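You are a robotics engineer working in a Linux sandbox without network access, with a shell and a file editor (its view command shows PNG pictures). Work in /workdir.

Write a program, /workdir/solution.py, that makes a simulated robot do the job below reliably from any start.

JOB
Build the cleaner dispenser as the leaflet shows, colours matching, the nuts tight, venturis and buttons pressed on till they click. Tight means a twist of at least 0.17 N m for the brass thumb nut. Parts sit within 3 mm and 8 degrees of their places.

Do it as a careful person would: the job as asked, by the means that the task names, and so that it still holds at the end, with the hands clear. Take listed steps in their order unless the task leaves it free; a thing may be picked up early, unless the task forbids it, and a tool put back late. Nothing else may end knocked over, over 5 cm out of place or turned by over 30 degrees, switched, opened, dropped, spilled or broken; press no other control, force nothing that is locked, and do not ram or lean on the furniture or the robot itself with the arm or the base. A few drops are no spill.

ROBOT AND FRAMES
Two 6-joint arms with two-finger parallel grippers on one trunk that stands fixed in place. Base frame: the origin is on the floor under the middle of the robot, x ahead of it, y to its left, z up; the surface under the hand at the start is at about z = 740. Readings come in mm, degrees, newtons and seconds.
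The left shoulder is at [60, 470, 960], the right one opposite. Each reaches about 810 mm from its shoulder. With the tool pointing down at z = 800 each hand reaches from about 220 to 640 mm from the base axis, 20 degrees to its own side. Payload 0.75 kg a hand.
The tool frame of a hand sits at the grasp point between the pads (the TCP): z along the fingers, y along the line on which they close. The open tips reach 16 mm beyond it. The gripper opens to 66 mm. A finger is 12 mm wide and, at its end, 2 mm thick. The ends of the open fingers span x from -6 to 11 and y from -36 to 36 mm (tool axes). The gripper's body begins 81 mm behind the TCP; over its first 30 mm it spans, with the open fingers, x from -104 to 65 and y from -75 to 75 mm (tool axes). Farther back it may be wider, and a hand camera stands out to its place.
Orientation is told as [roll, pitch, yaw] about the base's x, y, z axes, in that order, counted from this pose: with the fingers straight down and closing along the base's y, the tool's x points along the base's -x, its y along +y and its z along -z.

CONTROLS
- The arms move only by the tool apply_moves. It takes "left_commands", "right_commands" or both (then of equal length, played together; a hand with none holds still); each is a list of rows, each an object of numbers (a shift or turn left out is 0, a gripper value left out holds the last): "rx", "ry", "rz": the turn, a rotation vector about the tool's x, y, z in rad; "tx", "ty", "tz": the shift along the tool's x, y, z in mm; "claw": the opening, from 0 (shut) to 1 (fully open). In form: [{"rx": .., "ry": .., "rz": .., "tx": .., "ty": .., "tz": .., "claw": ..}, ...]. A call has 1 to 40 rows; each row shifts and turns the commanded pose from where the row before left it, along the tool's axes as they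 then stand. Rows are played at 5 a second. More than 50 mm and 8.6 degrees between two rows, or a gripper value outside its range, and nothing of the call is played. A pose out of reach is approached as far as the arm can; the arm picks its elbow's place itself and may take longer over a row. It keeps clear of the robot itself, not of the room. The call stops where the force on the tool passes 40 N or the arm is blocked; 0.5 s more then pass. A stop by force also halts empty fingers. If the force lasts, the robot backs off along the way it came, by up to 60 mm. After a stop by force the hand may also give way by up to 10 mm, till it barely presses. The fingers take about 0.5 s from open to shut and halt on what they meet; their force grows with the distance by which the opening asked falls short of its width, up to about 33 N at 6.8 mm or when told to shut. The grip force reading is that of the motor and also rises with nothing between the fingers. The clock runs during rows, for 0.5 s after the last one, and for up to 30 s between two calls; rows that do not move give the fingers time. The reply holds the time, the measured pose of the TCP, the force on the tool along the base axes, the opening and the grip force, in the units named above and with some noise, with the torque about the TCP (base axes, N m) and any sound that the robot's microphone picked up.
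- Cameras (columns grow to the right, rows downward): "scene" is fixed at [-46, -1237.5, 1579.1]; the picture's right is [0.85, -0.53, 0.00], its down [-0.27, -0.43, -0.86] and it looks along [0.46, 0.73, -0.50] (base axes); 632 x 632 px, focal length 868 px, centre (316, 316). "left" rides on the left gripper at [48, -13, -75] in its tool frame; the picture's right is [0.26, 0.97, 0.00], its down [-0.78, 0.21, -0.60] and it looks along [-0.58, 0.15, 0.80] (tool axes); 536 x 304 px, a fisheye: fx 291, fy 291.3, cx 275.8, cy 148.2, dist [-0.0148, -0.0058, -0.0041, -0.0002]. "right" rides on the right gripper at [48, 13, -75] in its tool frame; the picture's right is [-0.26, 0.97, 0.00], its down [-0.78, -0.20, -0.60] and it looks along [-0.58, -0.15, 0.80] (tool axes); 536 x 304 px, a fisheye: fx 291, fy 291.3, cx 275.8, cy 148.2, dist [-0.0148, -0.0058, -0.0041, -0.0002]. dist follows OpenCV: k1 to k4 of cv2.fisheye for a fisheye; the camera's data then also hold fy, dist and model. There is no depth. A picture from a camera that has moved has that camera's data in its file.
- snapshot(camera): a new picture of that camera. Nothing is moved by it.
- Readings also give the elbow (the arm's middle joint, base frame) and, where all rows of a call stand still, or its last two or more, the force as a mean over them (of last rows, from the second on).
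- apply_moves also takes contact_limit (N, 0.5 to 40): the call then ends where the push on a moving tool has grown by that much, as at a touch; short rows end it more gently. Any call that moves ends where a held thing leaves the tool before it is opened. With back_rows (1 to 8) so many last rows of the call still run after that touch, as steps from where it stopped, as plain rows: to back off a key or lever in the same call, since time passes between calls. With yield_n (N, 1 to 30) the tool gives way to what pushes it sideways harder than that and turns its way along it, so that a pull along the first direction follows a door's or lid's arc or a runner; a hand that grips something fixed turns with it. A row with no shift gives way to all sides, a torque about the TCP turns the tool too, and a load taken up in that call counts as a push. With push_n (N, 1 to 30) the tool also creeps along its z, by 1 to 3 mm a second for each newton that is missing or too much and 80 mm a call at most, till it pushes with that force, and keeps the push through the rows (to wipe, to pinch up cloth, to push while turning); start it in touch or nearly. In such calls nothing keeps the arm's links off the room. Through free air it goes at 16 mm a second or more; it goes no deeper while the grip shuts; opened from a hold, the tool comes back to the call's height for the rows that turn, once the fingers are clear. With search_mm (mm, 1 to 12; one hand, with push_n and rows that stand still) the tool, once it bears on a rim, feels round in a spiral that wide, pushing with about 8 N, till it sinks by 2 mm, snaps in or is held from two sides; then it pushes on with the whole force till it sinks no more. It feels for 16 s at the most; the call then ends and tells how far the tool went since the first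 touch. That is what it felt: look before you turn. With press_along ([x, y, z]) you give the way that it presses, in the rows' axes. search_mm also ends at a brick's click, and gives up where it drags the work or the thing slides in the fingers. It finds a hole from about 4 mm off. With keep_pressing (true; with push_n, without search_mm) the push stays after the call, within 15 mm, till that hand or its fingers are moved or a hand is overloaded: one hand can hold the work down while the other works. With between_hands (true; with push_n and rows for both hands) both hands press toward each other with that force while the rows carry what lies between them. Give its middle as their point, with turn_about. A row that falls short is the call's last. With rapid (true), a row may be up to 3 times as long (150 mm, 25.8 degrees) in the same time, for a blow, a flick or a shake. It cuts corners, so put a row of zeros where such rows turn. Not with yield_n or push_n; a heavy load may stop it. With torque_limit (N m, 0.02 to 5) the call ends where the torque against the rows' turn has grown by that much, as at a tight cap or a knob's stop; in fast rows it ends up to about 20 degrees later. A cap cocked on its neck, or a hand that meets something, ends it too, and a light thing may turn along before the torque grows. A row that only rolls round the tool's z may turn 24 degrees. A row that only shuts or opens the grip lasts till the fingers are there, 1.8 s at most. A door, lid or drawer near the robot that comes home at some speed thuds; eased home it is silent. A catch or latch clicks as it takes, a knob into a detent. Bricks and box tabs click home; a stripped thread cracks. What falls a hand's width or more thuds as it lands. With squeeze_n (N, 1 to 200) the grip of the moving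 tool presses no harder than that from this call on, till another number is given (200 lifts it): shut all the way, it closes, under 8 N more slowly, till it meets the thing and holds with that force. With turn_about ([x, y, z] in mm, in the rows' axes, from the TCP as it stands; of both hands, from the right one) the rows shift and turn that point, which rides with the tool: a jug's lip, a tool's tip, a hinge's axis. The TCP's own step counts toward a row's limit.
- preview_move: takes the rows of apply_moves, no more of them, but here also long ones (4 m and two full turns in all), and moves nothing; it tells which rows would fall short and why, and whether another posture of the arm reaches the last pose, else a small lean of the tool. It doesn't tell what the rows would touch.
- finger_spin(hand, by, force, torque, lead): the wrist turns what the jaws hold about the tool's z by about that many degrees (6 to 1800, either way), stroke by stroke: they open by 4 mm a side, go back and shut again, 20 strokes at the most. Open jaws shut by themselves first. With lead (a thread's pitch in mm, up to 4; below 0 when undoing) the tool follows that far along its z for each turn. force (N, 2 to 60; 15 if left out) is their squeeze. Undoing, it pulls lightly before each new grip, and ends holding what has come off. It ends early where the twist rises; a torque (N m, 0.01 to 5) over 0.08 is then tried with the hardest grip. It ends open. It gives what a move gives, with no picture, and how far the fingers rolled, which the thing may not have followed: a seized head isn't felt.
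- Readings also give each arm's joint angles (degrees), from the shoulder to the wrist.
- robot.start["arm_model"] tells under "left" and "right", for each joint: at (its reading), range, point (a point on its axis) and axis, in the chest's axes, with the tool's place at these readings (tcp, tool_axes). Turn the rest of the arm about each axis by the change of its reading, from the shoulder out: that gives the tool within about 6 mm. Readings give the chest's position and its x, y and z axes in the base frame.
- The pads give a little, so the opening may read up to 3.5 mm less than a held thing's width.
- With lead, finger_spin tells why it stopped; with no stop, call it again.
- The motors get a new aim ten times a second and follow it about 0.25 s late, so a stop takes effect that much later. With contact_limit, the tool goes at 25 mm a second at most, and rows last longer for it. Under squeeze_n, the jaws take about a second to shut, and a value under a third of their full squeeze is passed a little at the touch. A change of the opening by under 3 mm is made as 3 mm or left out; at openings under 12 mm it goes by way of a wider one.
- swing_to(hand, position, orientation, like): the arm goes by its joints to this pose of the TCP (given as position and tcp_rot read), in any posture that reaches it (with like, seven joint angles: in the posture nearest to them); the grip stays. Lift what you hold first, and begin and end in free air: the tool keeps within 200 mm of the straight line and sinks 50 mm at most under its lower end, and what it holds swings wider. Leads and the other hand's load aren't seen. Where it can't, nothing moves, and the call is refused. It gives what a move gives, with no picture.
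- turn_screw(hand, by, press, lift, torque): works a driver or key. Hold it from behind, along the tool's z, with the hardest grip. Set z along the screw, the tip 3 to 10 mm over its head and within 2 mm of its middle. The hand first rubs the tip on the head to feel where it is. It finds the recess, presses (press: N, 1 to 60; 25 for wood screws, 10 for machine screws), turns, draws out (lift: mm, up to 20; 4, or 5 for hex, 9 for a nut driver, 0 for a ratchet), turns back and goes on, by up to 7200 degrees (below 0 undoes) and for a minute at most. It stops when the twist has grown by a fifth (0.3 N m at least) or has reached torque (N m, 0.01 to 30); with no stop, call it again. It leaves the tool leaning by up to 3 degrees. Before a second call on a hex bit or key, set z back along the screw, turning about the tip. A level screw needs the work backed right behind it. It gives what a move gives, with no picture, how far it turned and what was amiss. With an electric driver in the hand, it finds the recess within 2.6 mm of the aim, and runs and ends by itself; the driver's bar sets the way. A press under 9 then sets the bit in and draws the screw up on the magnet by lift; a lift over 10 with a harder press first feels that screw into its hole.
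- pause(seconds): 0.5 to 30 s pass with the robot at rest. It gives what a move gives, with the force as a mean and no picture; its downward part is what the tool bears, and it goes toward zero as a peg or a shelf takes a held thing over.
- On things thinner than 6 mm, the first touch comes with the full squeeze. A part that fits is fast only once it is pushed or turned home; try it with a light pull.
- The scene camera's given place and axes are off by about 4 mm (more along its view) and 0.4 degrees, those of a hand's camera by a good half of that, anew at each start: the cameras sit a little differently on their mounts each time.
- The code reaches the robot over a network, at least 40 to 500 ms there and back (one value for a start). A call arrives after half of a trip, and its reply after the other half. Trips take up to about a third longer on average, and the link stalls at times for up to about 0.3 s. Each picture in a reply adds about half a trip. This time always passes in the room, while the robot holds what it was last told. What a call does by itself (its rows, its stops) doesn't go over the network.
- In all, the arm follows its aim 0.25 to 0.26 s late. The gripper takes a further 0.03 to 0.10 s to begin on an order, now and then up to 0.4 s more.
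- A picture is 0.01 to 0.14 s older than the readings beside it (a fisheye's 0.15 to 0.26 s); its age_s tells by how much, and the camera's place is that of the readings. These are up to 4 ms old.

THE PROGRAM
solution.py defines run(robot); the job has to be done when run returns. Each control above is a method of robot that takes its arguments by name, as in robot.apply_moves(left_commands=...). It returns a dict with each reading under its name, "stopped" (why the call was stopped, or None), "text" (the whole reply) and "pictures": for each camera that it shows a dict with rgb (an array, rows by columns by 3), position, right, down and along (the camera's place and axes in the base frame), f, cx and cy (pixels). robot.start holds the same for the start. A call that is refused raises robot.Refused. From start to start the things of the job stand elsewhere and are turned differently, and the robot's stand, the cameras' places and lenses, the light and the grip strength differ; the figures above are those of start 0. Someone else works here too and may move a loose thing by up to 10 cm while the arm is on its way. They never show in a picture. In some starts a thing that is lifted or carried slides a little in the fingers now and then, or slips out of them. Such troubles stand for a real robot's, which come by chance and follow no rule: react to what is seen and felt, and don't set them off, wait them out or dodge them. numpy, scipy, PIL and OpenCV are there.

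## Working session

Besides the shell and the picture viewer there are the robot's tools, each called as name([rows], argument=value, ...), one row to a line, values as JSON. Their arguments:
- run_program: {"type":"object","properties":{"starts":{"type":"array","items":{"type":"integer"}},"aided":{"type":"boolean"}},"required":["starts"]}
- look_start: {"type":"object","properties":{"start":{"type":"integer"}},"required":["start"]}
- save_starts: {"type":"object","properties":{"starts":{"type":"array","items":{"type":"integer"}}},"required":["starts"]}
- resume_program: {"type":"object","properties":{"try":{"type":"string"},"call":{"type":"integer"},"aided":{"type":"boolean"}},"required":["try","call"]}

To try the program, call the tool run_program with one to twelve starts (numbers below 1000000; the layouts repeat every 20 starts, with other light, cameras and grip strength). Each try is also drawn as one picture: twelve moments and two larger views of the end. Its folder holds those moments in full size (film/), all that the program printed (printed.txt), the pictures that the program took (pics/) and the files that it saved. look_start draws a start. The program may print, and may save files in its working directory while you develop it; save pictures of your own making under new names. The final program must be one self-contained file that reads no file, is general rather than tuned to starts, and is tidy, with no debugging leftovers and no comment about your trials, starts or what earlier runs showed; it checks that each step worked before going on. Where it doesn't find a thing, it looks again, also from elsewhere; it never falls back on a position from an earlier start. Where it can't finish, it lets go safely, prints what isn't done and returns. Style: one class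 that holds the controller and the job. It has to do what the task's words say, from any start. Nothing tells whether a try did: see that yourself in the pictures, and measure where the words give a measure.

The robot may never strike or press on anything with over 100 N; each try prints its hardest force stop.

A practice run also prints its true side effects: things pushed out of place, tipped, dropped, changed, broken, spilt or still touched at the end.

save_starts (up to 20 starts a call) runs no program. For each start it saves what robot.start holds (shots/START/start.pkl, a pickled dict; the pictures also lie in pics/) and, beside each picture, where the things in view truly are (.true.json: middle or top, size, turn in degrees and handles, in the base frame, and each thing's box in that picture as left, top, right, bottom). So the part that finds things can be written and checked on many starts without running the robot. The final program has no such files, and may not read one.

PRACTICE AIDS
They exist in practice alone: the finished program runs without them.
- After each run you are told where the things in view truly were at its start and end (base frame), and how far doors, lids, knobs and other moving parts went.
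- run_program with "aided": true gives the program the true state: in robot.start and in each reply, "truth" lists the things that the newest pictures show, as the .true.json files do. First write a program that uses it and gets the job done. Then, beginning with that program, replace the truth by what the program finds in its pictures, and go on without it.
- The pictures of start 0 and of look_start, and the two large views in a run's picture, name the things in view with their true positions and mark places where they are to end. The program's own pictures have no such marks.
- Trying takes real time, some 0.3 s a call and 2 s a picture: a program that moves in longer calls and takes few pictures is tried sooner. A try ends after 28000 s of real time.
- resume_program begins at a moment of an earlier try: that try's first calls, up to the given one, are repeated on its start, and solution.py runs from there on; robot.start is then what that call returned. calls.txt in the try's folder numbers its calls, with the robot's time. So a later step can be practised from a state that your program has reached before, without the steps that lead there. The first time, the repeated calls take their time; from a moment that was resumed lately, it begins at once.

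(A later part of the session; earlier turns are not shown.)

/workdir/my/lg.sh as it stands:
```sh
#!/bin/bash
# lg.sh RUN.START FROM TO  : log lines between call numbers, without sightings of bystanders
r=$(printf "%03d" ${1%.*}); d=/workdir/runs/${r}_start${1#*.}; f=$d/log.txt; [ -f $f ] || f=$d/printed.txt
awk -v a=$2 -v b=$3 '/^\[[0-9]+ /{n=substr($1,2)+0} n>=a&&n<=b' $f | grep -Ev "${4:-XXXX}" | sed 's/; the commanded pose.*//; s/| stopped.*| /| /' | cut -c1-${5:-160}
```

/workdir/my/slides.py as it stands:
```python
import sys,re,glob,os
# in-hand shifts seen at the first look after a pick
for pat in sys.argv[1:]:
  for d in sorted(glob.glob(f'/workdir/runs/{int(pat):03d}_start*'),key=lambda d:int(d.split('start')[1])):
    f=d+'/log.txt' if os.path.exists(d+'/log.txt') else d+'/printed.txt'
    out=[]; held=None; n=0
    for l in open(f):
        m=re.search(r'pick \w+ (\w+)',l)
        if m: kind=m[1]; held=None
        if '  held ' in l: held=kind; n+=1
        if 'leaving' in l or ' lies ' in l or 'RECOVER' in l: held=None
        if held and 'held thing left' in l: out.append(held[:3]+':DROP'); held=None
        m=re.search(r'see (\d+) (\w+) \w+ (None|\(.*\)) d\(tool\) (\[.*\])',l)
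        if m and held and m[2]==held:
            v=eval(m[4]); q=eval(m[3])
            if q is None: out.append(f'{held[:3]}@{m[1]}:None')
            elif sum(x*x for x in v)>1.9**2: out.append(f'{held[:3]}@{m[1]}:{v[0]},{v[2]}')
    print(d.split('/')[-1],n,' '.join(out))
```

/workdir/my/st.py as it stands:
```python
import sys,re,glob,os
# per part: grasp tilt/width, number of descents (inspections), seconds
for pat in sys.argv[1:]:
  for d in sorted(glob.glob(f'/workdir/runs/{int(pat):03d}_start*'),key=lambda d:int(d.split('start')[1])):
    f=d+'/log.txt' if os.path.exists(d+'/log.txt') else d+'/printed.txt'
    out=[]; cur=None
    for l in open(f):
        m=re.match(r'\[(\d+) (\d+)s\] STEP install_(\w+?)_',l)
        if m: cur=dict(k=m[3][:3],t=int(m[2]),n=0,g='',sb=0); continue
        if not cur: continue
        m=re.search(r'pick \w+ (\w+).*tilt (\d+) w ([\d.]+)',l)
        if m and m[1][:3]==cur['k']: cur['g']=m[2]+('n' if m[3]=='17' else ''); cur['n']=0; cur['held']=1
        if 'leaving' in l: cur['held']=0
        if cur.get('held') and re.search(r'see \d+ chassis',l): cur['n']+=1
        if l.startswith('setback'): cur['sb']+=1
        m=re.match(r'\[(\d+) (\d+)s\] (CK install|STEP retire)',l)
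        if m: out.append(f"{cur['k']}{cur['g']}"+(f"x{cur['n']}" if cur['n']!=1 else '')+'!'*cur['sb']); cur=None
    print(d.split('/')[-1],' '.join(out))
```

run_program(starts=[102,104,105,107,112,114,115,116,117,118,131,123], aided=true)

```text
start 102: the program ran to its end; ended at 1609 s after 992 calls; force stops 0; side effects: none; picture: runs/048_start102/film.png
truly, at the start (base frame, mm): dispenser chassis middle [536.0, -5.0, 771.0], turned -82.0 degrees; red piston middle [642.0, 192.0, 770.0], turned 104.0 degrees; yellow metering tip middle [713.0, 230.0, 758.0], turned 102.0 degrees; return spring middle [527.0, -314.0, 751.0], turned 80.0 degrees; blue piston middle [537.0, 278.0, 770.0], turned 98.0 degrees; purple metering tip middle [697.0, 308.0, 758.0], turned 102.0 degrees; return spring middle [539.0, -192.0, 751.0], turned 102.0 degrees; green piston middle [536.0, 180.0, 770.0], turned 72.0 degrees; orange metering tip middle [705.0, 269.0, 758.0], turned 102.0 degrees; return spring middle [381.0, -267.0, 751.0], turned 109.0 degrees; valve cover middle [666.0, -344.0, 747.0], turned -93.0 degrees; venturi middle [422.0, 204.0, 756.0], turned -74.0 degrees; red push button middle [526.0, -405.0, 749.0], turned 90.0 degrees; venturi middle [374.0, 147.0, 756.0], turned -101.0 degrees; blue push button middle [599.0, -231.0, 749.0], turned 84.0 degrees; venturi middle [401.0, 294.0, 756.0], turned -111.0 degrees
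truly, at the end (base frame, mm): dispenser chassis middle [295.0, -9.0, 771.0], turned -91.0 degrees; red piston middle [342.0, 50.0, 790.0], turned 76.0 degrees; yellow metering tip middle [285.0, 51.0, 785.0], turned 26.0 degrees; return spring middle [338.0, -86.0, 797.0], turned 125.0 degrees; purple metering tip middle [284.0, -16.0, 785.0], turned 40.0 degrees; return spring middle [341.0, 50.0, 797.0], turned 131.0 degrees; orange metering tip middle [282.0, -84.0, 785.0], turned 41.0 degrees; return spring middle [340.0, -18.0, 797.0], turned 137.0 degrees; valve cover middle [340.0, -18.0, 778.0], turned -92.0 degrees; venturi middle [275.0, -84.0, 764.0], turned -91.0 degrees; red push button middle [342.0, 50.0, 817.0], turned 135.0 degrees; venturi middle [277.0, -16.0, 764.0], turned -91.0 degrees; blue push button middle [340.0, -18.0, 817.0], turned 113.0 degrees; venturi middle [278.0, 52.0, 764.0], turned -91.0 degrees; green push button middle [339.0, -86.0, 817.0], turned 114.0 degrees; brass thumb nut middle [337.0, -128.0, 793.0], turned 58.0 degrees
0 setbacks; The dispenser is built.

start 104: the program ran to its end; ended at 1540 s after 969 calls; force stops 0; side effects: none; picture: runs/048_start104/film.png
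truly, at the start (base frame, mm): dispenser chassis middle [520.0, -13.0, 771.0], turned -81.0 degrees; red piston middle [558.0, 241.0, 770.0], turned 121.0 degrees; yellow metering tip middle [705.0, 256.0, 758.0], turned 99.0 degrees; return spring middle [463.0, -244.0, 751.0], turned 70.0 degrees; blue piston middle [611.0, 349.0, 770.0], turned 93.0 degrees; purple metering tip middle [693.0, 335.0, 758.0], turned 99.0 degrees; return spring middle [376.0, -225.0, 751.0], turned 54.0 degrees; green piston middle [618.0, 216.0, 770.0], turned 65.0 degrees; orange metering tip middle [699.0, 296.0, 758.0], turned 99.0 degrees; return spring middle [384.0, -339.0, 751.0], turned 129.0 degrees; valve cover middle [693.0, -371.0, 747.0], turned -82.0 degrees; venturi middle [359.0, 134.0, 756.0], turned -51.0 degrees; red push button middle [510.0, -384.0, 749.0], turned 101.0 degrees; venturi middle [462.0, 236.0, 756.0], turned -111.0 degrees; blue push button middle [597.0, -285.0, 749.0], turned 76.0 degrees; venturi middle [503.0, 306.0, 756.0], turned -84.0 degrees
truly, at the end (base frame, mm): dispenser chassis middle [289.0, -14.0, 771.0], turned -88.0 degrees; red piston middle [332.0, 48.0, 790.0], turned 92.0 degrees; yellow metering tip middle [276.0, 46.0, 785.0], turned 41.0 degrees; return spring middle [332.0, 48.0, 797.0], turned 102.0 degrees; blue piston middle [334.0, -20.0, 790.0], turned 51.0 degrees; purple metering tip middle [279.0, -22.0, 785.0], turned 26.0 degrees; return spring middle [336.0, -88.0, 797.0], turned 71.0 degrees; green piston middle [337.0, -88.0, 790.0], turned 39.0 degrees; orange metering tip middle [281.0, -90.0, 785.0], turned 40.0 degrees; return spring middle [334.0, -20.0, 797.0], turned 175.0 degrees; valve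 cover middle [334.0, -20.0, 778.0], turned -88.0 degrees; venturi middle [274.0, -90.0, 764.0], turned -88.0 degrees; red push button middle [332.0, 48.0, 817.0], turned 148.0 degrees; venturi middle [269.0, 46.0, 764.0], turned -88.0 degrees; blue push button middle [334.0, -20.0, 817.0], turned 123.0 degrees; venturi middle [272.0, -22.0, 764.0], turned -88.0 degrees
1 setbacks; The dispenser is built.

start 105: the program ran to its end; ended at 1498 s after 984 calls; force stops 0; side effects: none; picture: runs/048_start105/film.png
truly, at the start (base frame, mm): dispenser chassis middle [563.0, -31.0, 771.0], turned -76.0 degrees; red piston middle [594.0, 249.0, 770.0], turned 61.0 degrees; yellow metering tip middle [682.0, 248.0, 758.0], turned 83.0 degrees; return spring middle [390.0, -191.0, 751.0], turned 104.0 degrees; blue piston middle [606.0, 305.0, 770.0], turned 103.0 degrees; purple metering tip middle [692.0, 328.0, 758.0], turned 83.0 degrees; return spring middle [457.0, -234.0, 751.0], turned 56.0 degrees; green piston middle [567.0, 179.0, 770.0], turned 102.0 degrees; orange metering tip middle [687.0, 288.0, 758.0], turned 83.0 degrees; return spring middle [466.0, -329.0, 751.0], turned 52.0 degrees; valve cover middle [691.0, -377.0, 747.0], turned -104.0 degrees; venturi middle [498.0, 185.0, 756.0], turned -54.0 degrees; red push button middle [535.0, -381.0, 749.0], turned 78.0 degrees; venturi middle [374.0, 192.0, 756.0], turned -67.0 degrees; blue push button middle [402.0, -144.0, 749.0], turned 117.0 degrees; venturi middle [432.0, 346.0, 756.0], turned -65.0 degrees
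truly, at the end (base frame, mm): dispenser chassis middle [291.0, -15.0, 771.0], turned -87.0 degrees; red piston middle [333.0, 48.0, 790.0], turned 19.0 degrees; yellow metering tip middle [277.0, 44.0, 785.0], turned 26.0 degrees; return spring middle [340.0, -87.0, 797.0], turned 107.0 degrees; blue piston middle [336.0, -20.0, 790.0], turned 63.0 degrees; purple metering tip middle [281.0, -24.0, 785.0], turned 40.0 degrees; green piston middle [340.0, -88.0, 790.0], turned 77.0 degrees; orange metering tip middle [284.0, -92.0, 785.0], turned 27.0 degrees; valve cover middle [336.0, -19.0, 778.0], turned -87.0 degrees; venturi middle [278.0, -92.0, 764.0], turned -86.0 degrees; venturi middle [274.0, -24.0, 764.0], turned -87.0 degrees; blue push button middle [336.0, -20.0, 817.0], turned 135.0 degrees; venturi middle [271.0, 44.0, 764.0], turned -86.0 degrees; brass thumb nut middle [343.0, -130.0, 793.0], turned 79.0 degrees; brass thumb nut middle [331.0, 89.0, 793.0], turned 106.0 degrees; tip holder middle [686.0, 288.0, 747.0], turned -97.0 degrees
1 setbacks; The dispenser is built.

start 107: the program ran to its end; ended at 1961 s after 1148 calls; force stops 0; side effects: none; picture: runs/048_start107/film.png
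truly, at the start (base frame, mm): dispenser chassis middle [562.0, -93.0, 771.0], turned -98.0 degrees; red piston middle [591.0, 141.0, 770.0], turned 69.0 degrees; yellow metering tip middle [689.0, 162.0, 758.0], turned 102.0 degrees; return spring middle [357.0, -267.0, 751.0], turned 125.0 degrees; blue piston middle [466.0, 236.0, 770.0], turned 82.0 degrees; purple metering tip middle [673.0, 240.0, 758.0], turned 102.0 degrees; return spring middle [352.0, -384.0, 751.0], turned 60.0 degrees; green piston middle [655.0, 99.0, 770.0], turned 66.0 degrees; orange metering tip middle [681.0, 201.0, 758.0], turned 102.0 degrees; return spring middle [599.0, -477.0, 751.0], turned 129.0 degrees; valve cover middle [668.0, -454.0, 747.0], turned -87.0 degrees; venturi middle [488.0, 94.0, 756.0], turned -97.0 degrees; red push button middle [590.0, -345.0, 749.0], turned 80.0 degrees; venturi middle [379.0, 74.0, 756.0], turned -93.0 degrees; blue push button middle [560.0, -279.0, 749.0], turned 83.0 degrees; venturi middle [502.0, 141.0, 756.0], turned -90.0 degrees
truly, at the end (base frame, mm): dispenser chassis middle [279.0, -15.0, 771.0], turned -94.0 degrees; red piston middle [328.0, 42.0, 790.0], turned 37.0 degrees; yellow metering tip middle [272.0, 45.0, 785.0], turned 7.0 degrees; return spring middle [317.0, -94.0, 797.0], turned 151.0 degrees; blue piston middle [323.0, -26.0, 790.0], turned 53.0 degrees; purple metering tip middle [267.0, -23.0, 785.0], turned 39.0 degrees; return spring middle [322.0, -26.0, 797.0], turned 102.0 degrees; green piston middle [318.0, -94.0, 790.0], turned 39.0 degrees; orange metering tip middle [262.0, -90.0, 785.0], turned 53.0 degrees; return spring middle [327.0, 42.0, 797.0], turned -173.0 degrees; valve cover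 middle [324.0, -26.0, 778.0], turned 86.0 degrees; venturi middle [266.0, 46.0, 764.0], turned -94.0 degrees; red push button middle [328.0, 42.0, 817.0], turned 122.0 degrees; venturi middle [255.0, -90.0, 764.0], turned -94.0 degrees; blue push button middle [323.0, -26.0, 817.0], turned 95.0 degrees; venturi middle [261.0, -22.0, 764.0], turned -94.0 degrees
5 setbacks; The dispenser is built.

start 112: the program ran to its end; ended at 1715 s after 1018 calls; force stops 0; side effects: none; picture: runs/048_start112/film.png
truly, at the start (base frame, mm): dispenser chassis middle [510.0, -9.0, 771.0], turned -108.0 degrees; red piston middle [539.0, 291.0, 770.0], turned 120.0 degrees; yellow metering tip middle [658.0, 239.0, 758.0], turned 92.0 degrees; return spring middle [467.0, -221.0, 751.0], turned 51.0 degrees; blue piston middle [601.0, 354.0, 770.0], turned 96.0 degrees; purple metering tip middle [655.0, 319.0, 758.0], turned 92.0 degrees; return spring middle [427.0, -233.0, 751.0], turned 123.0 degrees; green piston middle [678.0, 113.0, 770.0], turned 121.0 degrees; orange metering tip middle [657.0, 279.0, 758.0], turned 92.0 degrees; return spring middle [469.0, -305.0, 751.0], turned 52.0 degrees; valve cover middle [664.0, -384.0, 747.0], turned -86.0 degrees; venturi middle [413.0, 200.0, 756.0], turned -97.0 degrees; red push button middle [511.0, -368.0, 749.0], turned 118.0 degrees; venturi middle [520.0, 214.0, 756.0], turned -111.0 degrees; blue push button middle [532.0, -203.0, 749.0], turned 94.0 degrees; venturi middle [531.0, 356.0, 756.0], turned -95.0 degrees
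truly, at the end (base frame, mm): dispenser chassis middle [289.0, -14.0, 771.0], turned -92.0 degrees; red piston middle [336.0, 45.0, 790.0], turned 76.0 degrees; yellow metering tip middle [280.0, 47.0, 785.0], turned 42.0 degrees; purple metering tip middle [278.0, -21.0, 785.0], turned 44.0 degrees; green piston middle [330.0, -92.0, 790.0], turned 96.0 degrees; orange metering tip middle [275.0, -89.0, 785.0], turned 29.0 degrees; valve cover middle [333.0, -23.0, 778.0], turned -92.0 degrees; venturi middle [268.0, -89.0, 764.0], turned -92.0 degrees; red push button middle [336.0, 45.0, 817.0], turned 160.0 degrees; venturi middle [274.0, 47.0, 764.0], turned -92.0 degrees; blue push button middle [333.0, -24.0, 817.0], turned 121.0 degrees; venturi middle [271.0, -21.0, 764.0], turned -93.0 degrees; green push button middle [330.0, -92.0, 817.0], turned 136.0 degrees; brass thumb nut middle [338.0, 86.0, 793.0], turned 117.0 degrees; brass thumb nut middle [329.0, -134.0, 793.0], turned 95.0 degrees; tip holder middle [655.0, 279.0, 747.0], turned -88.0 degrees
1 setbacks; The dispenser is built.

start 114: the program ran to its end; ended at 1672 s after 961 calls; force stops 0; side effects: none; picture: runs/048_start114/film.png
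truly, at the start (base frame, mm): dispenser chassis middle [545.0, -18.0, 771.0], turned -75.0 degrees; red piston middle [636.0, 188.0, 770.0], turned 78.0 degrees; yellow metering tip middle [642.0, 258.0, 758.0], turned 65.0 degrees; return spring middle [409.0, -219.0, 751.0], turned 113.0 degrees; blue piston middle [554.0, 329.0, 770.0], turned 102.0 degrees; purple metering tip middle [676.0, 331.0, 758.0], turned 65.0 degrees; return spring middle [341.0, -262.0, 751.0], turned 126.0 degrees; green piston middle [682.0, 188.0, 770.0], turned 90.0 degrees; orange metering tip middle [659.0, 295.0, 758.0], turned 65.0 degrees; return spring middle [413.0, -275.0, 751.0], turned 108.0 degrees; valve cover middle [662.0, -327.0, 747.0], turned -88.0 degrees; venturi middle [478.0, 209.0, 756.0], turned -87.0 degrees; red push button middle [531.0, -365.0, 749.0], turned 60.0 degrees; venturi middle [464.0, 273.0, 756.0], turned -96.0 degrees; blue push button middle [536.0, -224.0, 749.0], turned 76.0 degrees; venturi middle [465.0, 356.0, 756.0], turned -78.0 degrees
truly, at the end (base frame, mm): dispenser chassis middle [296.0, -10.0, 771.0], turned -90.0 degrees; red piston middle [341.0, 51.0, 790.0], turned 42.0 degrees; yellow metering tip middle [285.0, 50.0, 785.0], turned 36.0 degrees; return spring middle [341.0, -18.0, 797.0], turned 142.0 degrees; purple metering tip middle [286.0, -18.0, 785.0], turned 20.0 degrees; return spring middle [341.0, -86.0, 797.0], turned 156.0 degrees; orange metering tip middle [286.0, -87.0, 785.0], turned 5.0 degrees; return spring middle [341.0, 50.0, 797.0], turned 136.0 degrees; valve cover middle [342.0, -17.0, 778.0], turned -90.0 degrees; venturi middle [279.0, -86.0, 764.0], turned -89.0 degrees; red push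 button middle [341.0, 51.0, 817.0], turned 105.0 degrees; venturi middle [278.0, 50.0, 764.0], turned -90.0 degrees; blue push button middle [342.0, -17.0, 817.0], turned 107.0 degrees; venturi middle [279.0, -18.0, 764.0], turned -90.0 degrees; green push button middle [342.0, -85.0, 817.0], turned 144.0 degrees; brass thumb nut middle [341.0, 92.0, 793.0], turned 61.0 degrees
7 setbacks; The dispenser is built.

start 115: the program ran to its end; ended at 1592 s after 1039 calls; force stops 0; side effects: none; picture: runs/048_start115/film.png
truly, at the start (base frame, mm): dispenser chassis middle [553.0, -18.0, 771.0], turned -98.0 degrees; red piston middle [515.0, 186.0, 770.0], turned 89.0 degrees; yellow metering tip middle [691.0, 241.0, 758.0], turned 82.0 degrees; return spring middle [418.0, -190.0, 751.0], turned 57.0 degrees; blue piston middle [494.0, 299.0, 770.0], turned 102.0 degrees; purple metering tip middle [703.0, 320.0, 758.0], turned 82.0 degrees; return spring middle [515.0, -308.0, 751.0], turned 114.0 degrees; green piston middle [619.0, 225.0, 770.0], turned 73.0 degrees; orange metering tip middle [697.0, 280.0, 758.0], turned 82.0 degrees; return spring middle [473.0, -323.0, 751.0], turned 79.0 degrees; valve cover middle [662.0, -354.0, 747.0], turned -92.0 degrees; venturi middle [359.0, 85.0, 756.0], turned -87.0 degrees; red push button middle [404.0, -246.0, 749.0], turned 125.0 degrees; venturi middle [419.0, 264.0, 756.0], turned -112.0 degrees; blue push button middle [528.0, -237.0, 749.0], turned 105.0 degrees; venturi middle [534.0, 366.0, 756.0], turned -70.0 degrees
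truly, at the end (base frame, mm): dispenser chassis middle [277.0, -18.0, 771.0], turned -91.0 degrees; red piston middle [323.0, 42.0, 790.0], turned 59.0 degrees; yellow metering tip middle [267.0, 42.0, 785.0], turned 22.0 degrees; return spring middle [323.0, 42.0, 797.0], turned 72.0 degrees; blue piston middle [322.0, -26.0, 790.0], turned 57.0 degrees; purple metering tip middle [267.0, -26.0, 785.0], turned 21.0 degrees; return spring middle [321.0, -95.0, 797.0], turned 159.0 degrees; orange metering tip middle [265.0, -94.0, 785.0], turned 20.0 degrees; return spring middle [322.0, -26.0, 797.0], turned 123.0 degrees; valve cover middle [322.0, -26.0, 778.0], turned -91.0 degrees; venturi middle [260.0, -26.0, 764.0], turned -91.0 degrees; red push button middle [323.0, 42.0, 817.0], turned 155.0 degrees; venturi middle [259.0, -94.0, 764.0], turned -91.0 degrees; blue push button middle [322.0, -26.0, 817.0], turned 135.0 degrees; venturi middle [261.0, 43.0, 764.0], turned -91.0 degrees; green push button middle [321.0, -94.0, 817.0], turned 138.0 degrees
3 setbacks; The dispenser is built.

start 116: the program ran to its end; ended at 891 s after 525 calls; force stops 0; side effects: none; picture: runs/048_start116/film.png
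truly, at the start (base frame, mm): dispenser chassis middle [506.0, -5.0, 771.0], turned -108.0 degrees; red piston middle [597.0, 264.0, 770.0], turned 108.0 degrees; yellow metering tip middle [667.0, 150.0, 758.0], turned 91.0 degrees; return spring middle [528.0, -244.0, 751.0], turned 57.0 degrees; blue piston middle [606.0, 340.0, 770.0], turned 62.0 degrees; purple metering tip middle [666.0, 230.0, 758.0], turned 91.0 degrees; return spring middle [409.0, -307.0, 751.0], turned 63.0 degrees; green piston middle [580.0, 194.0, 770.0], turned 97.0 degrees; orange metering tip middle [667.0, 190.0, 758.0], turned 91.0 degrees; return spring middle [391.0, -354.0, 751.0], turned 82.0 degrees; valve cover middle [701.0, -366.0, 747.0], turned -100.0 degrees; venturi middle [481.0, 206.0, 756.0], turned -71.0 degrees; red push button middle [556.0, -389.0, 749.0], turned 86.0 degrees; venturi middle [476.0, 262.0, 756.0], turned -102.0 degrees; blue push button middle [417.0, -223.0, 749.0], turned 116.0 degrees; venturi middle [480.0, 358.0, 756.0], turned -56.0 degrees
truly, at the end (base frame, mm): dispenser chassis middle [290.0, -3.0, 771.0], turned -92.0 degrees; red piston middle [337.0, 55.0, 790.0], turned 62.0 degrees; yellow metering tip middle [280.0, 58.0, 785.0], turned 29.0 degrees; return spring middle [528.0, -244.0, 751.0], turned 57.0 degrees; blue piston middle [335.0, -12.0, 790.0], turned 16.0 degrees; purple metering tip middle [278.0, -11.0, 785.0], turned 44.0 degrees; return spring middle [409.0, -307.0, 751.0], turned 63.0 degrees; green piston middle [333.0, -80.0, 790.0], turned 66.0 degrees; orange metering tip middle [276.0, -78.0, 785.0], turned 31.0 degrees; return spring middle [391.0, -354.0, 751.0], turned 82.0 degrees; valve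 cover middle [760.0, -429.0, 747.0], turned -99.0 degrees; venturi middle [270.0, -78.0, 764.0], turned -91.0 degrees; red push button middle [556.0, -389.0, 749.0], turned 86.0 degrees; venturi middle [274.0, 58.0, 764.0], turned -92.0 degrees; blue push button middle [417.0, -223.0, 749.0], turned 116.0 degrees; venturi middle [272.0, -10.0, 764.0], turned -91.0 degrees
9 setbacks; Stopped: out of reach. Not done: black cover, brass nut, brass nut, wire spring, wire spri

start 117: the program ran to its end; ended at 1463 s after 922 calls; force stops 0; side effects: none; picture: runs/048_start117/film.png
truly, at the start (base frame, mm): dispenser chassis middle [508.0, -54.0, 771.0], turned -105.0 degrees; red piston middle [520.0, 268.0, 770.0], turned 91.0 degrees; yellow metering tip middle [657.0, 213.0, 758.0], turned 94.0 degrees; return spring middle [517.0, -314.0, 751.0], turned 98.0 degrees; blue piston middle [462.0, 286.0, 770.0], turned 111.0 degrees; purple metering tip middle [651.0, 293.0, 758.0], turned 94.0 degrees; return spring middle [430.0, -305.0, 751.0], turned 98.0 degrees; green piston middle [676.0, 115.0, 770.0], turned 98.0 degrees; orange metering tip middle [654.0, 253.0, 758.0], turned 94.0 degrees; return spring middle [361.0, -296.0, 751.0], turned 77.0 degrees; valve cover middle [711.0, -366.0, 747.0], turned -87.0 degrees; venturi middle [504.0, 179.0, 756.0], turned -89.0 degrees; red push button middle [550.0, -366.0, 749.0], turned 67.0 degrees; venturi middle [396.0, 168.0, 756.0], turned -97.0 degrees; blue push button middle [507.0, -247.0, 749.0], turned 83.0 degrees; venturi middle [516.0, 360.0, 756.0], turned -74.0 degrees
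truly, at the end (base frame, mm): dispenser chassis middle [288.0, -8.0, 771.0], turned -91.0 degrees; red piston middle [333.0, 51.0, 790.0], turned 63.0 degrees; yellow metering tip middle [278.0, 52.0, 785.0], turned 63.0 degrees; return spring middle [334.0, -17.0, 797.0], turned 140.0 degrees; blue piston middle [333.0, -17.0, 790.0], turned 81.0 degrees; purple metering tip middle [277.0, -16.0, 785.0], turned 47.0 degrees; return spring middle [332.0, -85.0, 797.0], turned 128.0 degrees; orange metering tip middle [276.0, -84.0, 785.0], turned 48.0 degrees; valve cover middle [332.0, -16.0, 778.0], turned -91.0 degrees; venturi middle [270.0, -16.0, 764.0], turned -91.0 degrees; red push button middle [333.0, 51.0, 817.0], turned 111.0 degrees; venturi middle [269.0, -84.0, 764.0], turned -90.0 degrees; blue push button middle [333.0, -17.0, 817.0], turned 112.0 degrees; venturi middle [271.0, 52.0, 764.0], turned -91.0 degrees; green push button middle [332.0, -85.0, 817.0], turned 87.0 degrees; brass thumb nut middle [334.0, 93.0, 793.0], turned 108.0 degrees
0 setbacks; The dispenser is built.

start 118: the program ran to its end; ended at 1799 s after 925 calls; force stops 0; side effects: none; picture: runs/048_start118/film.png
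truly, at the start (base frame, mm): dispenser chassis middle [527.0, -26.0, 771.0], turned -103.0 degrees; red piston middle [555.0, 237.0, 770.0], turned 92.0 degrees; yellow metering tip middle [654.0, 203.0, 758.0], turned 66.0 degrees; return spring middle [390.0, -217.0, 751.0], turned 63.0 degrees; blue piston middle [626.0, 336.0, 770.0], turned 71.0 degrees; purple metering tip middle [686.0, 276.0, 758.0], turned 66.0 degrees; return spring middle [454.0, -289.0, 751.0], turned 94.0 degrees; green piston middle [510.0, 166.0, 770.0], turned 74.0 degrees; orange metering tip middle [670.0, 239.0, 758.0], turned 66.0 degrees; return spring middle [405.0, -257.0, 751.0], turned 114.0 degrees; valve cover middle [674.0, -357.0, 747.0], turned -85.0 degrees; venturi middle [434.0, 181.0, 756.0], turned -73.0 degrees; red push button middle [531.0, -388.0, 749.0], turned 60.0 degrees; venturi middle [436.0, 252.0, 756.0], turned -112.0 degrees; blue push button middle [524.0, -228.0, 749.0], turned 112.0 degrees; venturi middle [489.0, 338.0, 756.0], turned -94.0 degrees
truly, at the end (base frame, mm): dispenser chassis middle [292.0, -14.0, 771.0], turned -90.0 degrees; red piston middle [338.0, 46.0, 790.0], turned 62.0 degrees; yellow metering tip middle [281.0, 46.0, 785.0], turned 37.0 degrees; return spring middle [337.0, -89.0, 797.0], turned 93.0 degrees; purple metering tip middle [281.0, -22.0, 785.0], turned 36.0 degrees; return spring middle [337.0, -22.0, 797.0], turned 124.0 degrees; orange metering tip middle [281.0, -90.0, 785.0], turned 21.0 degrees; return spring middle [338.0, 46.0, 797.0], turned 127.0 degrees; valve cover middle [338.0, -21.0, 778.0], turned -90.0 degrees; venturi middle [274.0, -89.0, 764.0], turned -90.0 degrees; red push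 button middle [338.0, 46.0, 817.0], turned 105.0 degrees; venturi middle [275.0, 47.0, 764.0], turned -90.0 degrees; blue push button middle [338.0, -22.0, 817.0], turned 141.0 degrees; venturi middle [275.0, -21.0, 764.0], turned -90.0 degrees; green push button middle [337.0, -89.0, 817.0], turned 103.0 degrees; brass thumb nut middle [337.0, -132.0, 793.0], turned 78.0 degrees
0 setbacks; The dispenser is built.

start 131: the program ran to its end; ended at 1714 s after 967 calls; force stops 0; side effects: none; picture: runs/048_start131/film.png
truly, at the start (base frame, mm): dispenser chassis middle [551.0, -1.0, 771.0], turned -111.0 degrees; red piston middle [614.0, 258.0, 770.0], turned 96.0 degrees; yellow metering tip middle [665.0, 245.0, 758.0], turned 78.0 degrees; return spring middle [361.0, -182.0, 751.0], turned 62.0 degrees; blue piston middle [519.0, 342.0, 770.0], turned 77.0 degrees; purple metering tip middle [681.0, 323.0, 758.0], turned 78.0 degrees; return spring middle [362.0, -284.0, 751.0], turned 118.0 degrees; green piston middle [583.0, 202.0, 770.0], turned 83.0 degrees; orange metering tip middle [673.0, 284.0, 758.0], turned 78.0 degrees; return spring middle [417.0, -337.0, 751.0], turned 96.0 degrees; valve cover middle [662.0, -366.0, 747.0], turned -94.0 degrees; venturi middle [513.0, 203.0, 756.0], turned -108.0 degrees; red push button middle [549.0, -384.0, 749.0], turned 92.0 degrees; venturi middle [517.0, 262.0, 756.0], turned -85.0 degrees; blue push button middle [504.0, -252.0, 749.0], turned 87.0 degrees; venturi middle [383.0, 303.0, 756.0], turned -114.0 degrees
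truly, at the end (base frame, mm): dispenser chassis middle [294.0, -10.0, 771.0], turned -94.0 degrees; red piston middle [343.0, 47.0, 790.0], turned 49.0 degrees; yellow metering tip middle [288.0, 51.0, 785.0], turned 41.0 degrees; return spring middle [334.0, -88.0, 797.0], turned 44.0 degrees; blue piston middle [339.0, -20.0, 790.0], turned 29.0 degrees; purple metering tip middle [283.0, -17.0, 785.0], turned 30.0 degrees; return spring middle [342.0, 47.0, 797.0], turned 145.0 degrees; green piston middle [334.0, -89.0, 790.0], turned 51.0 degrees; orange metering tip middle [278.0, -84.0, 785.0], turned 30.0 degrees; return spring middle [339.0, -21.0, 797.0], turned 137.0 degrees; valve cover middle [338.0, -20.0, 778.0], turned -94.0 degrees; venturi middle [276.0, -16.0, 764.0], turned -94.0 degrees; red push button middle [343.0, 47.0, 817.0], turned 134.0 degrees; venturi middle [271.0, -84.0, 764.0], turned -94.0 degrees; blue push button middle [339.0, -20.0, 817.0], turned 114.0 degrees; venturi middle [281.0, 51.0, 764.0], turned -94.0 degrees
1 setbacks; The dispenser is built.

start 123: the program ran to its end; ended at 1963 s after 1022 calls; force stops 0; side effects: none; picture: runs/048_start123/film.png
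truly, at the start (base frame, mm): dispenser chassis middle [559.0, -23.0, 771.0], turned -70.0 degrees; red piston middle [657.0, 205.0, 770.0], turned 93.0 degrees; yellow metering tip middle [664.0, 255.0, 758.0], turned 85.0 degrees; return spring middle [328.0, -165.0, 751.0], turned 70.0 degrees; blue piston middle [581.0, 347.0, 770.0], turned 62.0 degrees; purple metering tip middle [671.0, 335.0, 758.0], turned 85.0 degrees; return spring middle [440.0, -266.0, 751.0], turned 118.0 degrees; green piston middle [597.0, 188.0, 770.0], turned 109.0 degrees; orange metering tip middle [667.0, 295.0, 758.0], turned 85.0 degrees; return spring middle [389.0, -317.0, 751.0], turned 100.0 degrees; valve cover middle [684.0, -375.0, 747.0], turned -78.0 degrees; venturi middle [359.0, 124.0, 756.0], turned -83.0 degrees; red push button middle [593.0, -397.0, 749.0], turned 84.0 degrees; venturi middle [358.0, 209.0, 756.0], turned -114.0 degrees; blue push button middle [537.0, -251.0, 749.0], turned 96.0 degrees; venturi middle [515.0, 208.0, 756.0], turned -97.0 degrees
truly, at the end (base frame, mm): dispenser chassis middle [297.0, -7.0, 771.0], turned -89.0 degrees; red piston middle [342.0, 53.0, 790.0], turned 67.0 degrees; yellow metering tip middle [285.0, 53.0, 785.0], turned 27.0 degrees; return spring middle [344.0, -83.0, 797.0], turned 87.0 degrees; blue piston middle [343.0, -14.0, 790.0], turned 16.0 degrees; purple metering tip middle [286.0, -15.0, 785.0], turned 11.0 degrees; green piston middle [344.0, -82.0, 790.0], turned 82.0 degrees; orange metering tip middle [287.0, -83.0, 785.0], turned 27.0 degrees; return spring middle [342.0, -14.0, 797.0], turned 131.0 degrees; valve cover middle [342.0, -14.0, 778.0], turned 91.0 degrees; venturi middle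 [281.0, -83.0, 764.0], turned -89.0 degrees; venturi middle [279.0, 53.0, 764.0], turned -89.0 degrees; venturi middle [280.0, -15.0, 764.0], turned -89.0 degrees; brass thumb nut middle [341.0, 96.0, 793.0], turned 98.0 degrees; tip holder middle [666.0, 295.0, 747.0], turned -95.0 degrees
0 setbacks; The dispenser is built.
```

```bash
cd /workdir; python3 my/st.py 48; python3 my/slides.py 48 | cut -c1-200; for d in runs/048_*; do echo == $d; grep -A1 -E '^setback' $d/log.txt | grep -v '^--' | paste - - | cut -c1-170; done
```

```text
048_start102 ven0 ven0 ven4 tip32 tip20 tip24 pis16 pis0 pis8 cov0 nut12x2 nut0 spr4 spr0 spr0 but4 but0 but0
048_start104 ven0 ven0 ven12! tip28 tip20 tip24 pis0 pis0 pis12 cov0 nut12x2 nut4 spr4 spr0 spr0 but4 but0 but0
048_start105 ven0 ven0 ven4 tip24 tip20 tip24 pis4 pis4 pis12 cov0! nut12 nut0 spr4 spr0 spr0 but4 but0 but0
048_start107 ven0 ven0 ven4 tip36 tip20 tip32 pis12 pis0 pis32 cov0!!! nut12x2 nut0 spr4 spr0 spr0 but4 but0 but0
048_start112 ven0 ven0 ven4 tip16 tip8 tip12 pis0 pis0 pis36 cov0 nut16x2! nut0 spr4 spr0 spr0 but4x2 but0 but0
048_start114 ven0 ven0 ven4 tip12 tip12 tip12!!!!!!! pis16 pis0 pis28 cov0 nut12 nut0 spr4 spr0 spr0 but4 but0 but0
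048_start115 ven0! ven0 ven4 tip28 tip24 tip24 pis0 pis0 pis12 cov0 nut12x2 nut0 spr4 spr0 spr0 but4 but0! but0
048_start116 ven0 ven0 ven4 tip28 tip16 tip24 pis0! pis0 pis8 covx0!!!!!!!!
048_start117 ven0 ven0 ven4 tip20 tip12 tip16 pis0 pis0 pis40 cov0 nut12 nut0 spr4 spr0 spr0 but4 but0 but0
048_start118 ven0 ven0 ven4 tip20 tip20 tip20 pis0 pis4 pis8 cov0 nut16 nut0 spr4 spr0 spr0 but4 but0 but0
048_start123 ven0 ven0 ven4 tip16 tip12 tip12 pis20 pis0 pis12 cov0 nut12 nut0 spr4 spr0 spr0 but8 but0 but0
048_start131 ven0 ven0 ven4 tip16 tip16 tip16 pis0! pis0 pis12 cov0 nut16 nut0 spr4 spr0 spr4 but4 but0 but0
048_start102 22 
048_start104 21 
048_start105 21 
048_start107 25 
048_start112 21 
048_start114 20 tip@44:None tip@44:None cov@72:-0.2,2.9
048_start115 24 
048_start116 11 pis@46:None pis@46:None
048_start117 20 ven@29:1.0,3.0 cov@65:-0.5,5.7
048_start118 20 nut@57:1.8,-0.1
048_start123 23 
048_start131 21 pis@50:None pis@50:None
== runs/048_start102
== runs/048_start104
setback: the venturi is not where it was	[196 334s] RECOVER [('left', 32.8, None), ('right', 65.5, None)] pic 37
== runs/048_start105
setback: the nut is not where it was	[411 614s] RECOVER [('left', 65.9, None), ('right', 36.5, None)] pic 67
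== runs/048_start107
setback: the nut is not where it was	[100 192s] RECOVER [('left', 65.8, None), ('right', 37.0, None)] pic 28
setback: the button is not where it was	[106 201s] RECOVER [('left', 65.8, None), ('right', 44.0, None)] pic 29
setback: the cover is not where it was	[542 877s] RECOVER [('left', 65.5, None), ('right', 65.8, None)] pic 86
setback: the cover is not where it was	[550 894s] RECOVER [('left', 65.5, None), ('right', 65.8, None)] pic 88
setback: the cover does not enter its place	[625 1073s] RECOVER [('left', 65.5, None), ('right', 51.5, 'cover')] pic 96
== runs/048_start112
setback: the nut does not go down	[520 871s] RECOVER [('left', 66.0, None), ('right', 23.2, 'nut')] pic 73
== runs/048_start114
setback: the tip is not to be seen in the fingers	[273 485s] RECOVER [('left', 13.6, 'tip'), ('right', 65.6, None)] pic 45
setback: the tip is not to be seen in the fingers	[279 493s] RECOVER [('left', 13.6, 'tip'), ('right', 65.6, None)] pic 46
setback: the tip is not to be seen in the fingers	[285 501s] RECOVER [('left', 13.6, 'tip'), ('right', 65.6, None)] pic 47
setback: the tip is not to be seen in the fingers	[291 509s] RECOVER [('left', 13.6, 'tip'), ('right', 65.6, None)] pic 48
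setback: the tip is not to be seen in the fingers	[297 517s] RECOVER [('left', 13.6, 'tip'), ('right', 65.6, None)] pic 49
setback: the tip is not to be seen in the fingers	[303 525s] RECOVER [('left', 13.6, 'tip'), ('right', 65.6, None)] pic 50
setback: the tip is not to be seen in the fingers	[309 533s] RECOVER [('left', 13.6, 'tip'), ('right', 65.6, None)] pic 51
== runs/048_start115
setback: the spring is not where it was	[115 200s] RECOVER [('left', 65.6, None), ('right', 29.6, None)] pic 31
setback: the chassis has moved	[177 311s] RECOVER [('left', 18.8, 'venturi'), ('right', 65.6, None)] pic 43
setback: the button is not where it was	[971 1507s] RECOVER [('left', 66.0, None), ('right', 43.6, None)] pic 125
== runs/048_start116
setback: the piston is not to be seen in the fingers	[298 530s] RECOVER [('left', 8.7, 'piston'), ('right', 65.7, None)] pic 47
setback: the cover is not where it was	[416 718s] RECOVER [('left', 66.0, None), ('right', 65.7, None)] pic 63
setback: out of reach	[455 777s] RECOVER [('left', 66.0, None), ('right', 65.7, None)] pic 68
setback: out of reach	[466 794s] RECOVER [('left', 66.0, None), ('right', 65.7, None)] pic 70
setback: out of reach	[477 811s] RECOVER [('left', 66.0, None), ('right', 65.7, None)] pic 72
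setback: out of reach	[488 829s] RECOVER [('left', 66.0, None), ('right', 65.7, None)] pic 74
setback: out of reach	[499 846s] RECOVER [('left', 66.0, None), ('right', 65.7, None)] pic 76
setback: out of reach	[510 863s] RECOVER [('left', 66.0, None), ('right', 65.7, None)] pic 78
setback: out of reach	[521 880s] RECOVER [('left', 66.0, None), ('right', 65.7, None)] pic 80
== runs/048_start117
== runs/048_start118
== runs/048_start123
== runs/048_start131
setback: the piston is not to be seen in the fingers	[303 542s] RECOVER [('left', 8.4, 'piston'), ('right', 65.7, None)] pic 51
```

```bash
cd /workdir && my/lg.sh 48.114 255 335 'XXXX' 170 | head -70; cd my; python3 view.py 48.114 "[43,44,45,51]" 2 1.3
```

```text
[256 454s]     settle miss [0.6, -0.8, 1.2] rel [0.9, 0.7, -0.3, 0.2, -0.3, -0.0]
[256 454s]   leaving [0.9, 0.7, -0.3, 0.2, -0.3, -0.0]
[261 461s]   see 42 chassis steel (0.74, 473, 0.5) d(tool) [-0.3, -0.0, 0.0]
[261 461s]   see 42 tip purple (0.58, 36, 0.2) d(tool) [-0.1, -0.1, 0.1]
[261 461s]   left tip purple [0.1, -0.0, -0.0, -0.2, 0.3, 0.0]
[261 461s] CK install_tip_purple_0.0 pic 43
[261 461s] STEP install_tip_orange_68.0
[261 461s] pick left tip orange [658.7, 294.1, 742.6, 0.0, 0.0] tilt 12 w 15 cost 5.7
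[264 470s]     settle miss [1.1, -0.8, 2.9]
[265 470s]   see 43 tip orange (0.68, 41, 0.5) d(tool) [1.2, 0.4, -0.5]
[268 475s]     settle miss [-0.1, -0.6, 0.4]
[269 477s]   held 13.6 pt [3.7, 0.0, 12.3]
[272 485s]     settle miss [-0.7, 0.3, -1.5] rel [-0.3, -0.6, 18.5, 1.0, -2.4, -0.1]
[273 485s]   see 44 tip orange None d(tool) [0.0, 0.0, 0.0]
[273 485s]   see 44 tip orange None d(tool) [0.0, 0.0, 0.0]
setback: the tip is not to be seen in the fingers
[273 485s] RECOVER [('left', 13.6, 'tip'), ('right', 65.6, None)] pic 45
[278 493s]     settle miss [-0.0, -0.1, 0.3] rel [0.1, -0.0, 20.3, 0.9, -2.4, 0.2]
[279 493s]   see 45 tip orange None d(tool) [0.0, 0.0, 0.0]
[279 493s]   see 45 tip orange None d(tool) [0.0, 0.0, 0.0]
setback: the tip is not to be seen in the fingers
[279 493s] RECOVER [('left', 13.6, 'tip'), ('right', 65.6, None)] pic 46
[284 501s]     settle miss [0.7, -0.5, 0.2] rel [0.6, 0.7, 20.2, 1.0, -2.5, -0.1]
[285 501s]   see 46 tip orange None d(tool) [0.0, 0.0, 0.0]
[285 501s]   see 46 tip orange None d(tool) [0.0, 0.0, 0.0]
setback: the tip is not to be seen in the fingers
[285 501s] RECOVER [('left', 13.6, 'tip'), ('right', 65.6, None)] pic 47
[290 509s]     settle miss [-0.5, 0.7, 0.0] rel [-0.8, -0.5, 20.0, 1.1, -2.3, 0.2]
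[291 509s]   see 47 tip orange None d(tool) [0.0, 0.0, 0.0]
[291 509s]   see 47 tip orange None d(tool) [0.0, 0.0, 0.0]
setback: the tip is not to be seen in the fingers
[291 509s] RECOVER [('left', 13.6, 'tip'), ('right', 65.6, None)] pic 48
[296 517s]     settle miss [0.6, 0.4, -0.3] rel [-0.4, 0.5, 19.7, 0.8, -2.3, -0.0]
[297 517s]   see 48 tip orange None d(tool) [-0.2, 0.1, -0.1]
[297 517s]   see 48 tip orange None d(tool) [0.0, 0.0, 0.0]
setback: the tip is not to be seen in the fingers
[297 517s] RECOVER [('left', 13.6, 'tip'), ('right', 65.6, None)] pic 49
[302 525s]     settle miss [-0.9, -0.4, -0.3] rel [0.5, -0.9, 19.7, 1.0, -2.7, 0.0]
[303 525s]   see 49 tip orange None d(tool) [0.0, 0.0, 0.0]
[303 525s]   see 49 tip orange None d(tool) [0.0, 0.0, 0.0]
setback: the tip is not to be seen in the fingers
[303 525s] RECOVER [('left', 13.6, 'tip'), ('right', 65.6, None)] pic 50
[308 533s]     settle miss [-0.1, 0.7, 0.5] rel [-0.7, -0.2, 20.5, 0.9, -2.3, 0.1]
[309 533s]   see 50 tip orange None d(tool) [0.0, 0.0, 0.0]
[309 533s]   see 50 tip orange None d(tool) [0.0, 0.0, 0.0]
setback: the tip is not to be seen in the fingers
[309 533s] RECOVER [('left', 13.6, 'tip'), ('right', 65.6, None)] pic 51
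[314 541s]     settle miss [0.3, -0.4, 0.7] rel [0.3, 0.3, 20.7, 1.1, -2.2, -0.3]
[315 541s]   see 51 tip orange (0.42, 28, 0.1) d(tool) [0.0, -0.0, -0.2]
[315 541s]   see 51 chassis steel (0.67, 290, 0.2) d(tool) [0.0, -0.1, -0.1]
[318 546s]     settle miss [0.0, -0.3, -0.3] rel [0.3, 0.1, 13.7, 0.8, -1.7, 0.2]
[320 548s]     settle miss [-0.1, -0.6, 0.1] rel [0.7, -0.1, 5.1, 0.2, -0.8, -0.3]
[322 550s]     settle miss [0.2, -0.5, 1.4] rel [0.6, 0.1, -0.1, -0.2, -0.1, -0.0]
[322 550s]   leaving [0.6, 0.1, -0.1, -0.2, -0.1, -0.0]
[327 557s]   see 52 chassis steel (0.71, 244, 0.1) d(tool) [0.0, 0.0, 0.1]
[327 557s]   see 52 tip orange (0.61, 37, 1.1) d(tool) [0.0, -0.1, 0.0]
[327 557s]   left tip orange [-0.3, -0.0, -0.0, 0.3, 1.0, 0.0]
[327 557s] CK install_tip_orange_68.0 pic 53
[327 557s] STEP install_piston_red_-68.0
[327 557s] pick left piston red [635.7, 186.8, 740.0, -0.0, 0.0] tilt 16 w 9.6 cost 2.7
[330 565s]     settle miss [0.7, -0.0, 1.0]
[331 565s]   see 53 piston red (0.61, 60, 0.4) d(tool) [0.9, 0.1, -0.4]
[334 570s]     settle miss [-0.0, 0.2, 0.5]
[335 572s]   held 8.5 pt [3.6, 0.0, 12.5]
```

View /workdir/my/a.png

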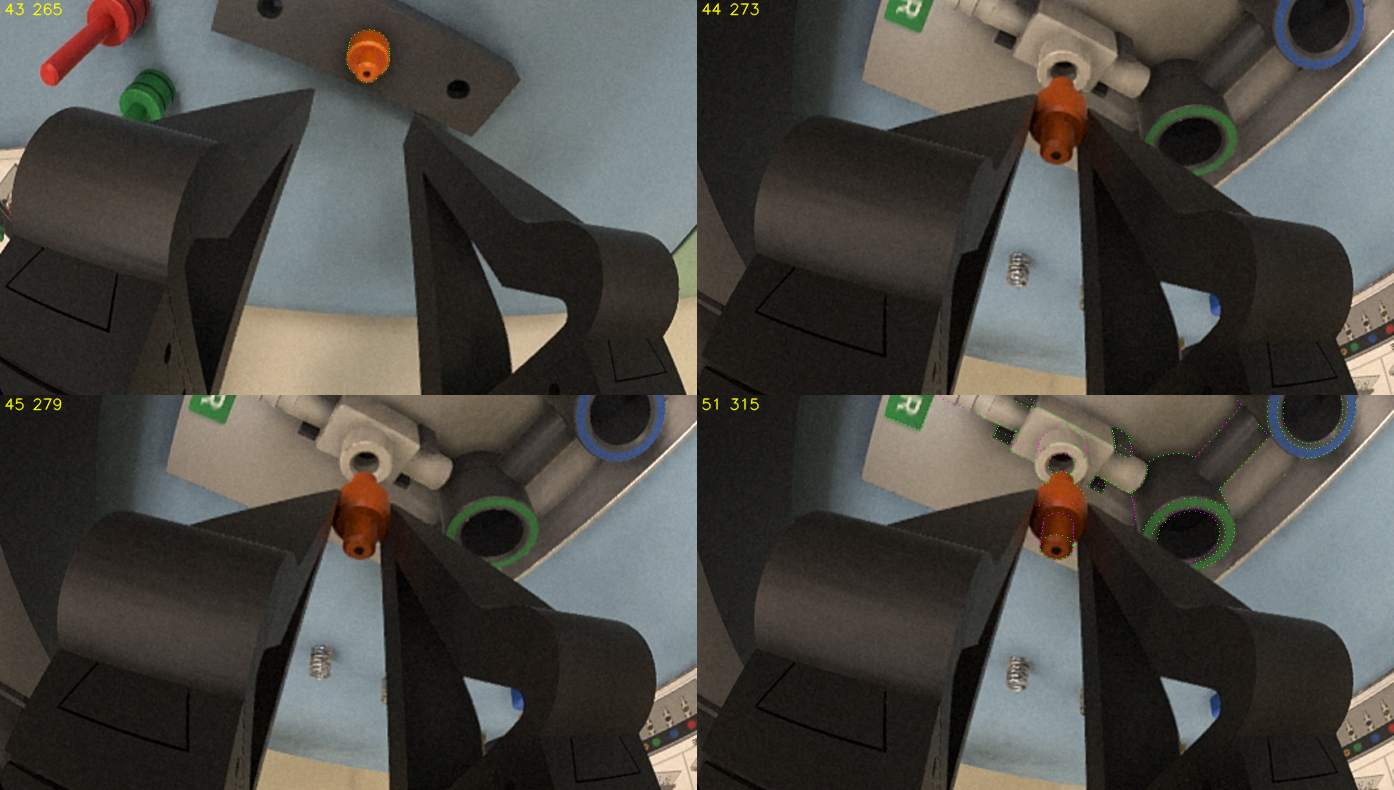

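```bash
cd /workdir && cat my/rep.py; my/lg.sh 48.116 290 330 'settle' 170 | head -24; cd my; python3 view.py 48.116 "[45,46]" 2 1.3; cp a.png b.png; python3 view.py 48.131 "[49,50]" 2 1.3; python3 -c "
import cv2,numpy as np
cv2.imwrite('a.png',np.vstack([cv2.imread('b.png'),cv2.imread('a.png')]))"
```

```text
"""replay a saved picture: restore J from a checkpoint and the picture's record"""
from dev import *
def restore(run,ck,k,D=None,held=None):
    D=D or load(run); p=D['pics'][k]
    J=begin(SimpleNamespace(start=D['start'],Refused=Exception),(run,ck)); J.pics=[]
    arm=J.left if p['cam']=='left' else J.right
    arm.angles=p['angles']; arm.opening=p['opening']; arm.mount=p['mount']; arm.balance=p['balance']
    J.call=lambda c,**kw:{'pictures':{arm.hand:p}}; J._p=p
    return J,arm,p
[294 523s]   held 8.7 pt [3.1, 0.0, 11.9]
[298 530s]   see 46 piston red None d(tool) [0.0, 0.0, 0.0]
[298 530s]   see 46 piston red None d(tool) [0.0, 0.0, 0.0]
setback: the piston is not to be seen in the fingers
[298 530s] RECOVER [('left', 8.7, 'piston'), ('right', 65.7, None)] pic 47
[300 534s] set_down [440.0, 60.0, 739.5, -90.0, 0.0]
[302 537s]   see 47 piston red (0.59, 56, 0.9) d(tool) [0.3, 0.0, -0.4]
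[308 546s]   see 48 piston red (0.56, 64, 0.2) d(tool) [0.1, 0.3, 0.1]
[308 546s]   lies [441.1, 59.9, 740.0, -30.0, 0.0]
[308 546s] pick left piston red [441.1, 59.9, 740.0, -30.0, 0.0] tilt 0 w 9.6 cost 0.0
[312 552s]   see 49 piston red (0.55, 61, 0.2) d(tool) [-0.1, -0.4, 0.1]
[316 558s]   held 8.7 pt [3.5, 0.0, 11.9]
[320 564s]   see 50 piston red (0.41, 31, 1.9) d(tool) [0.6, 0.1, -0.5]
[320 564s]   see 50 chassis steel (0.73, 393, 0.3) d(tool) [0.1, 0.1, -0.2]
[329 576s]   leaving [0.5, 0.4, 0.3, 0.0, -0.3, 0.1]
```

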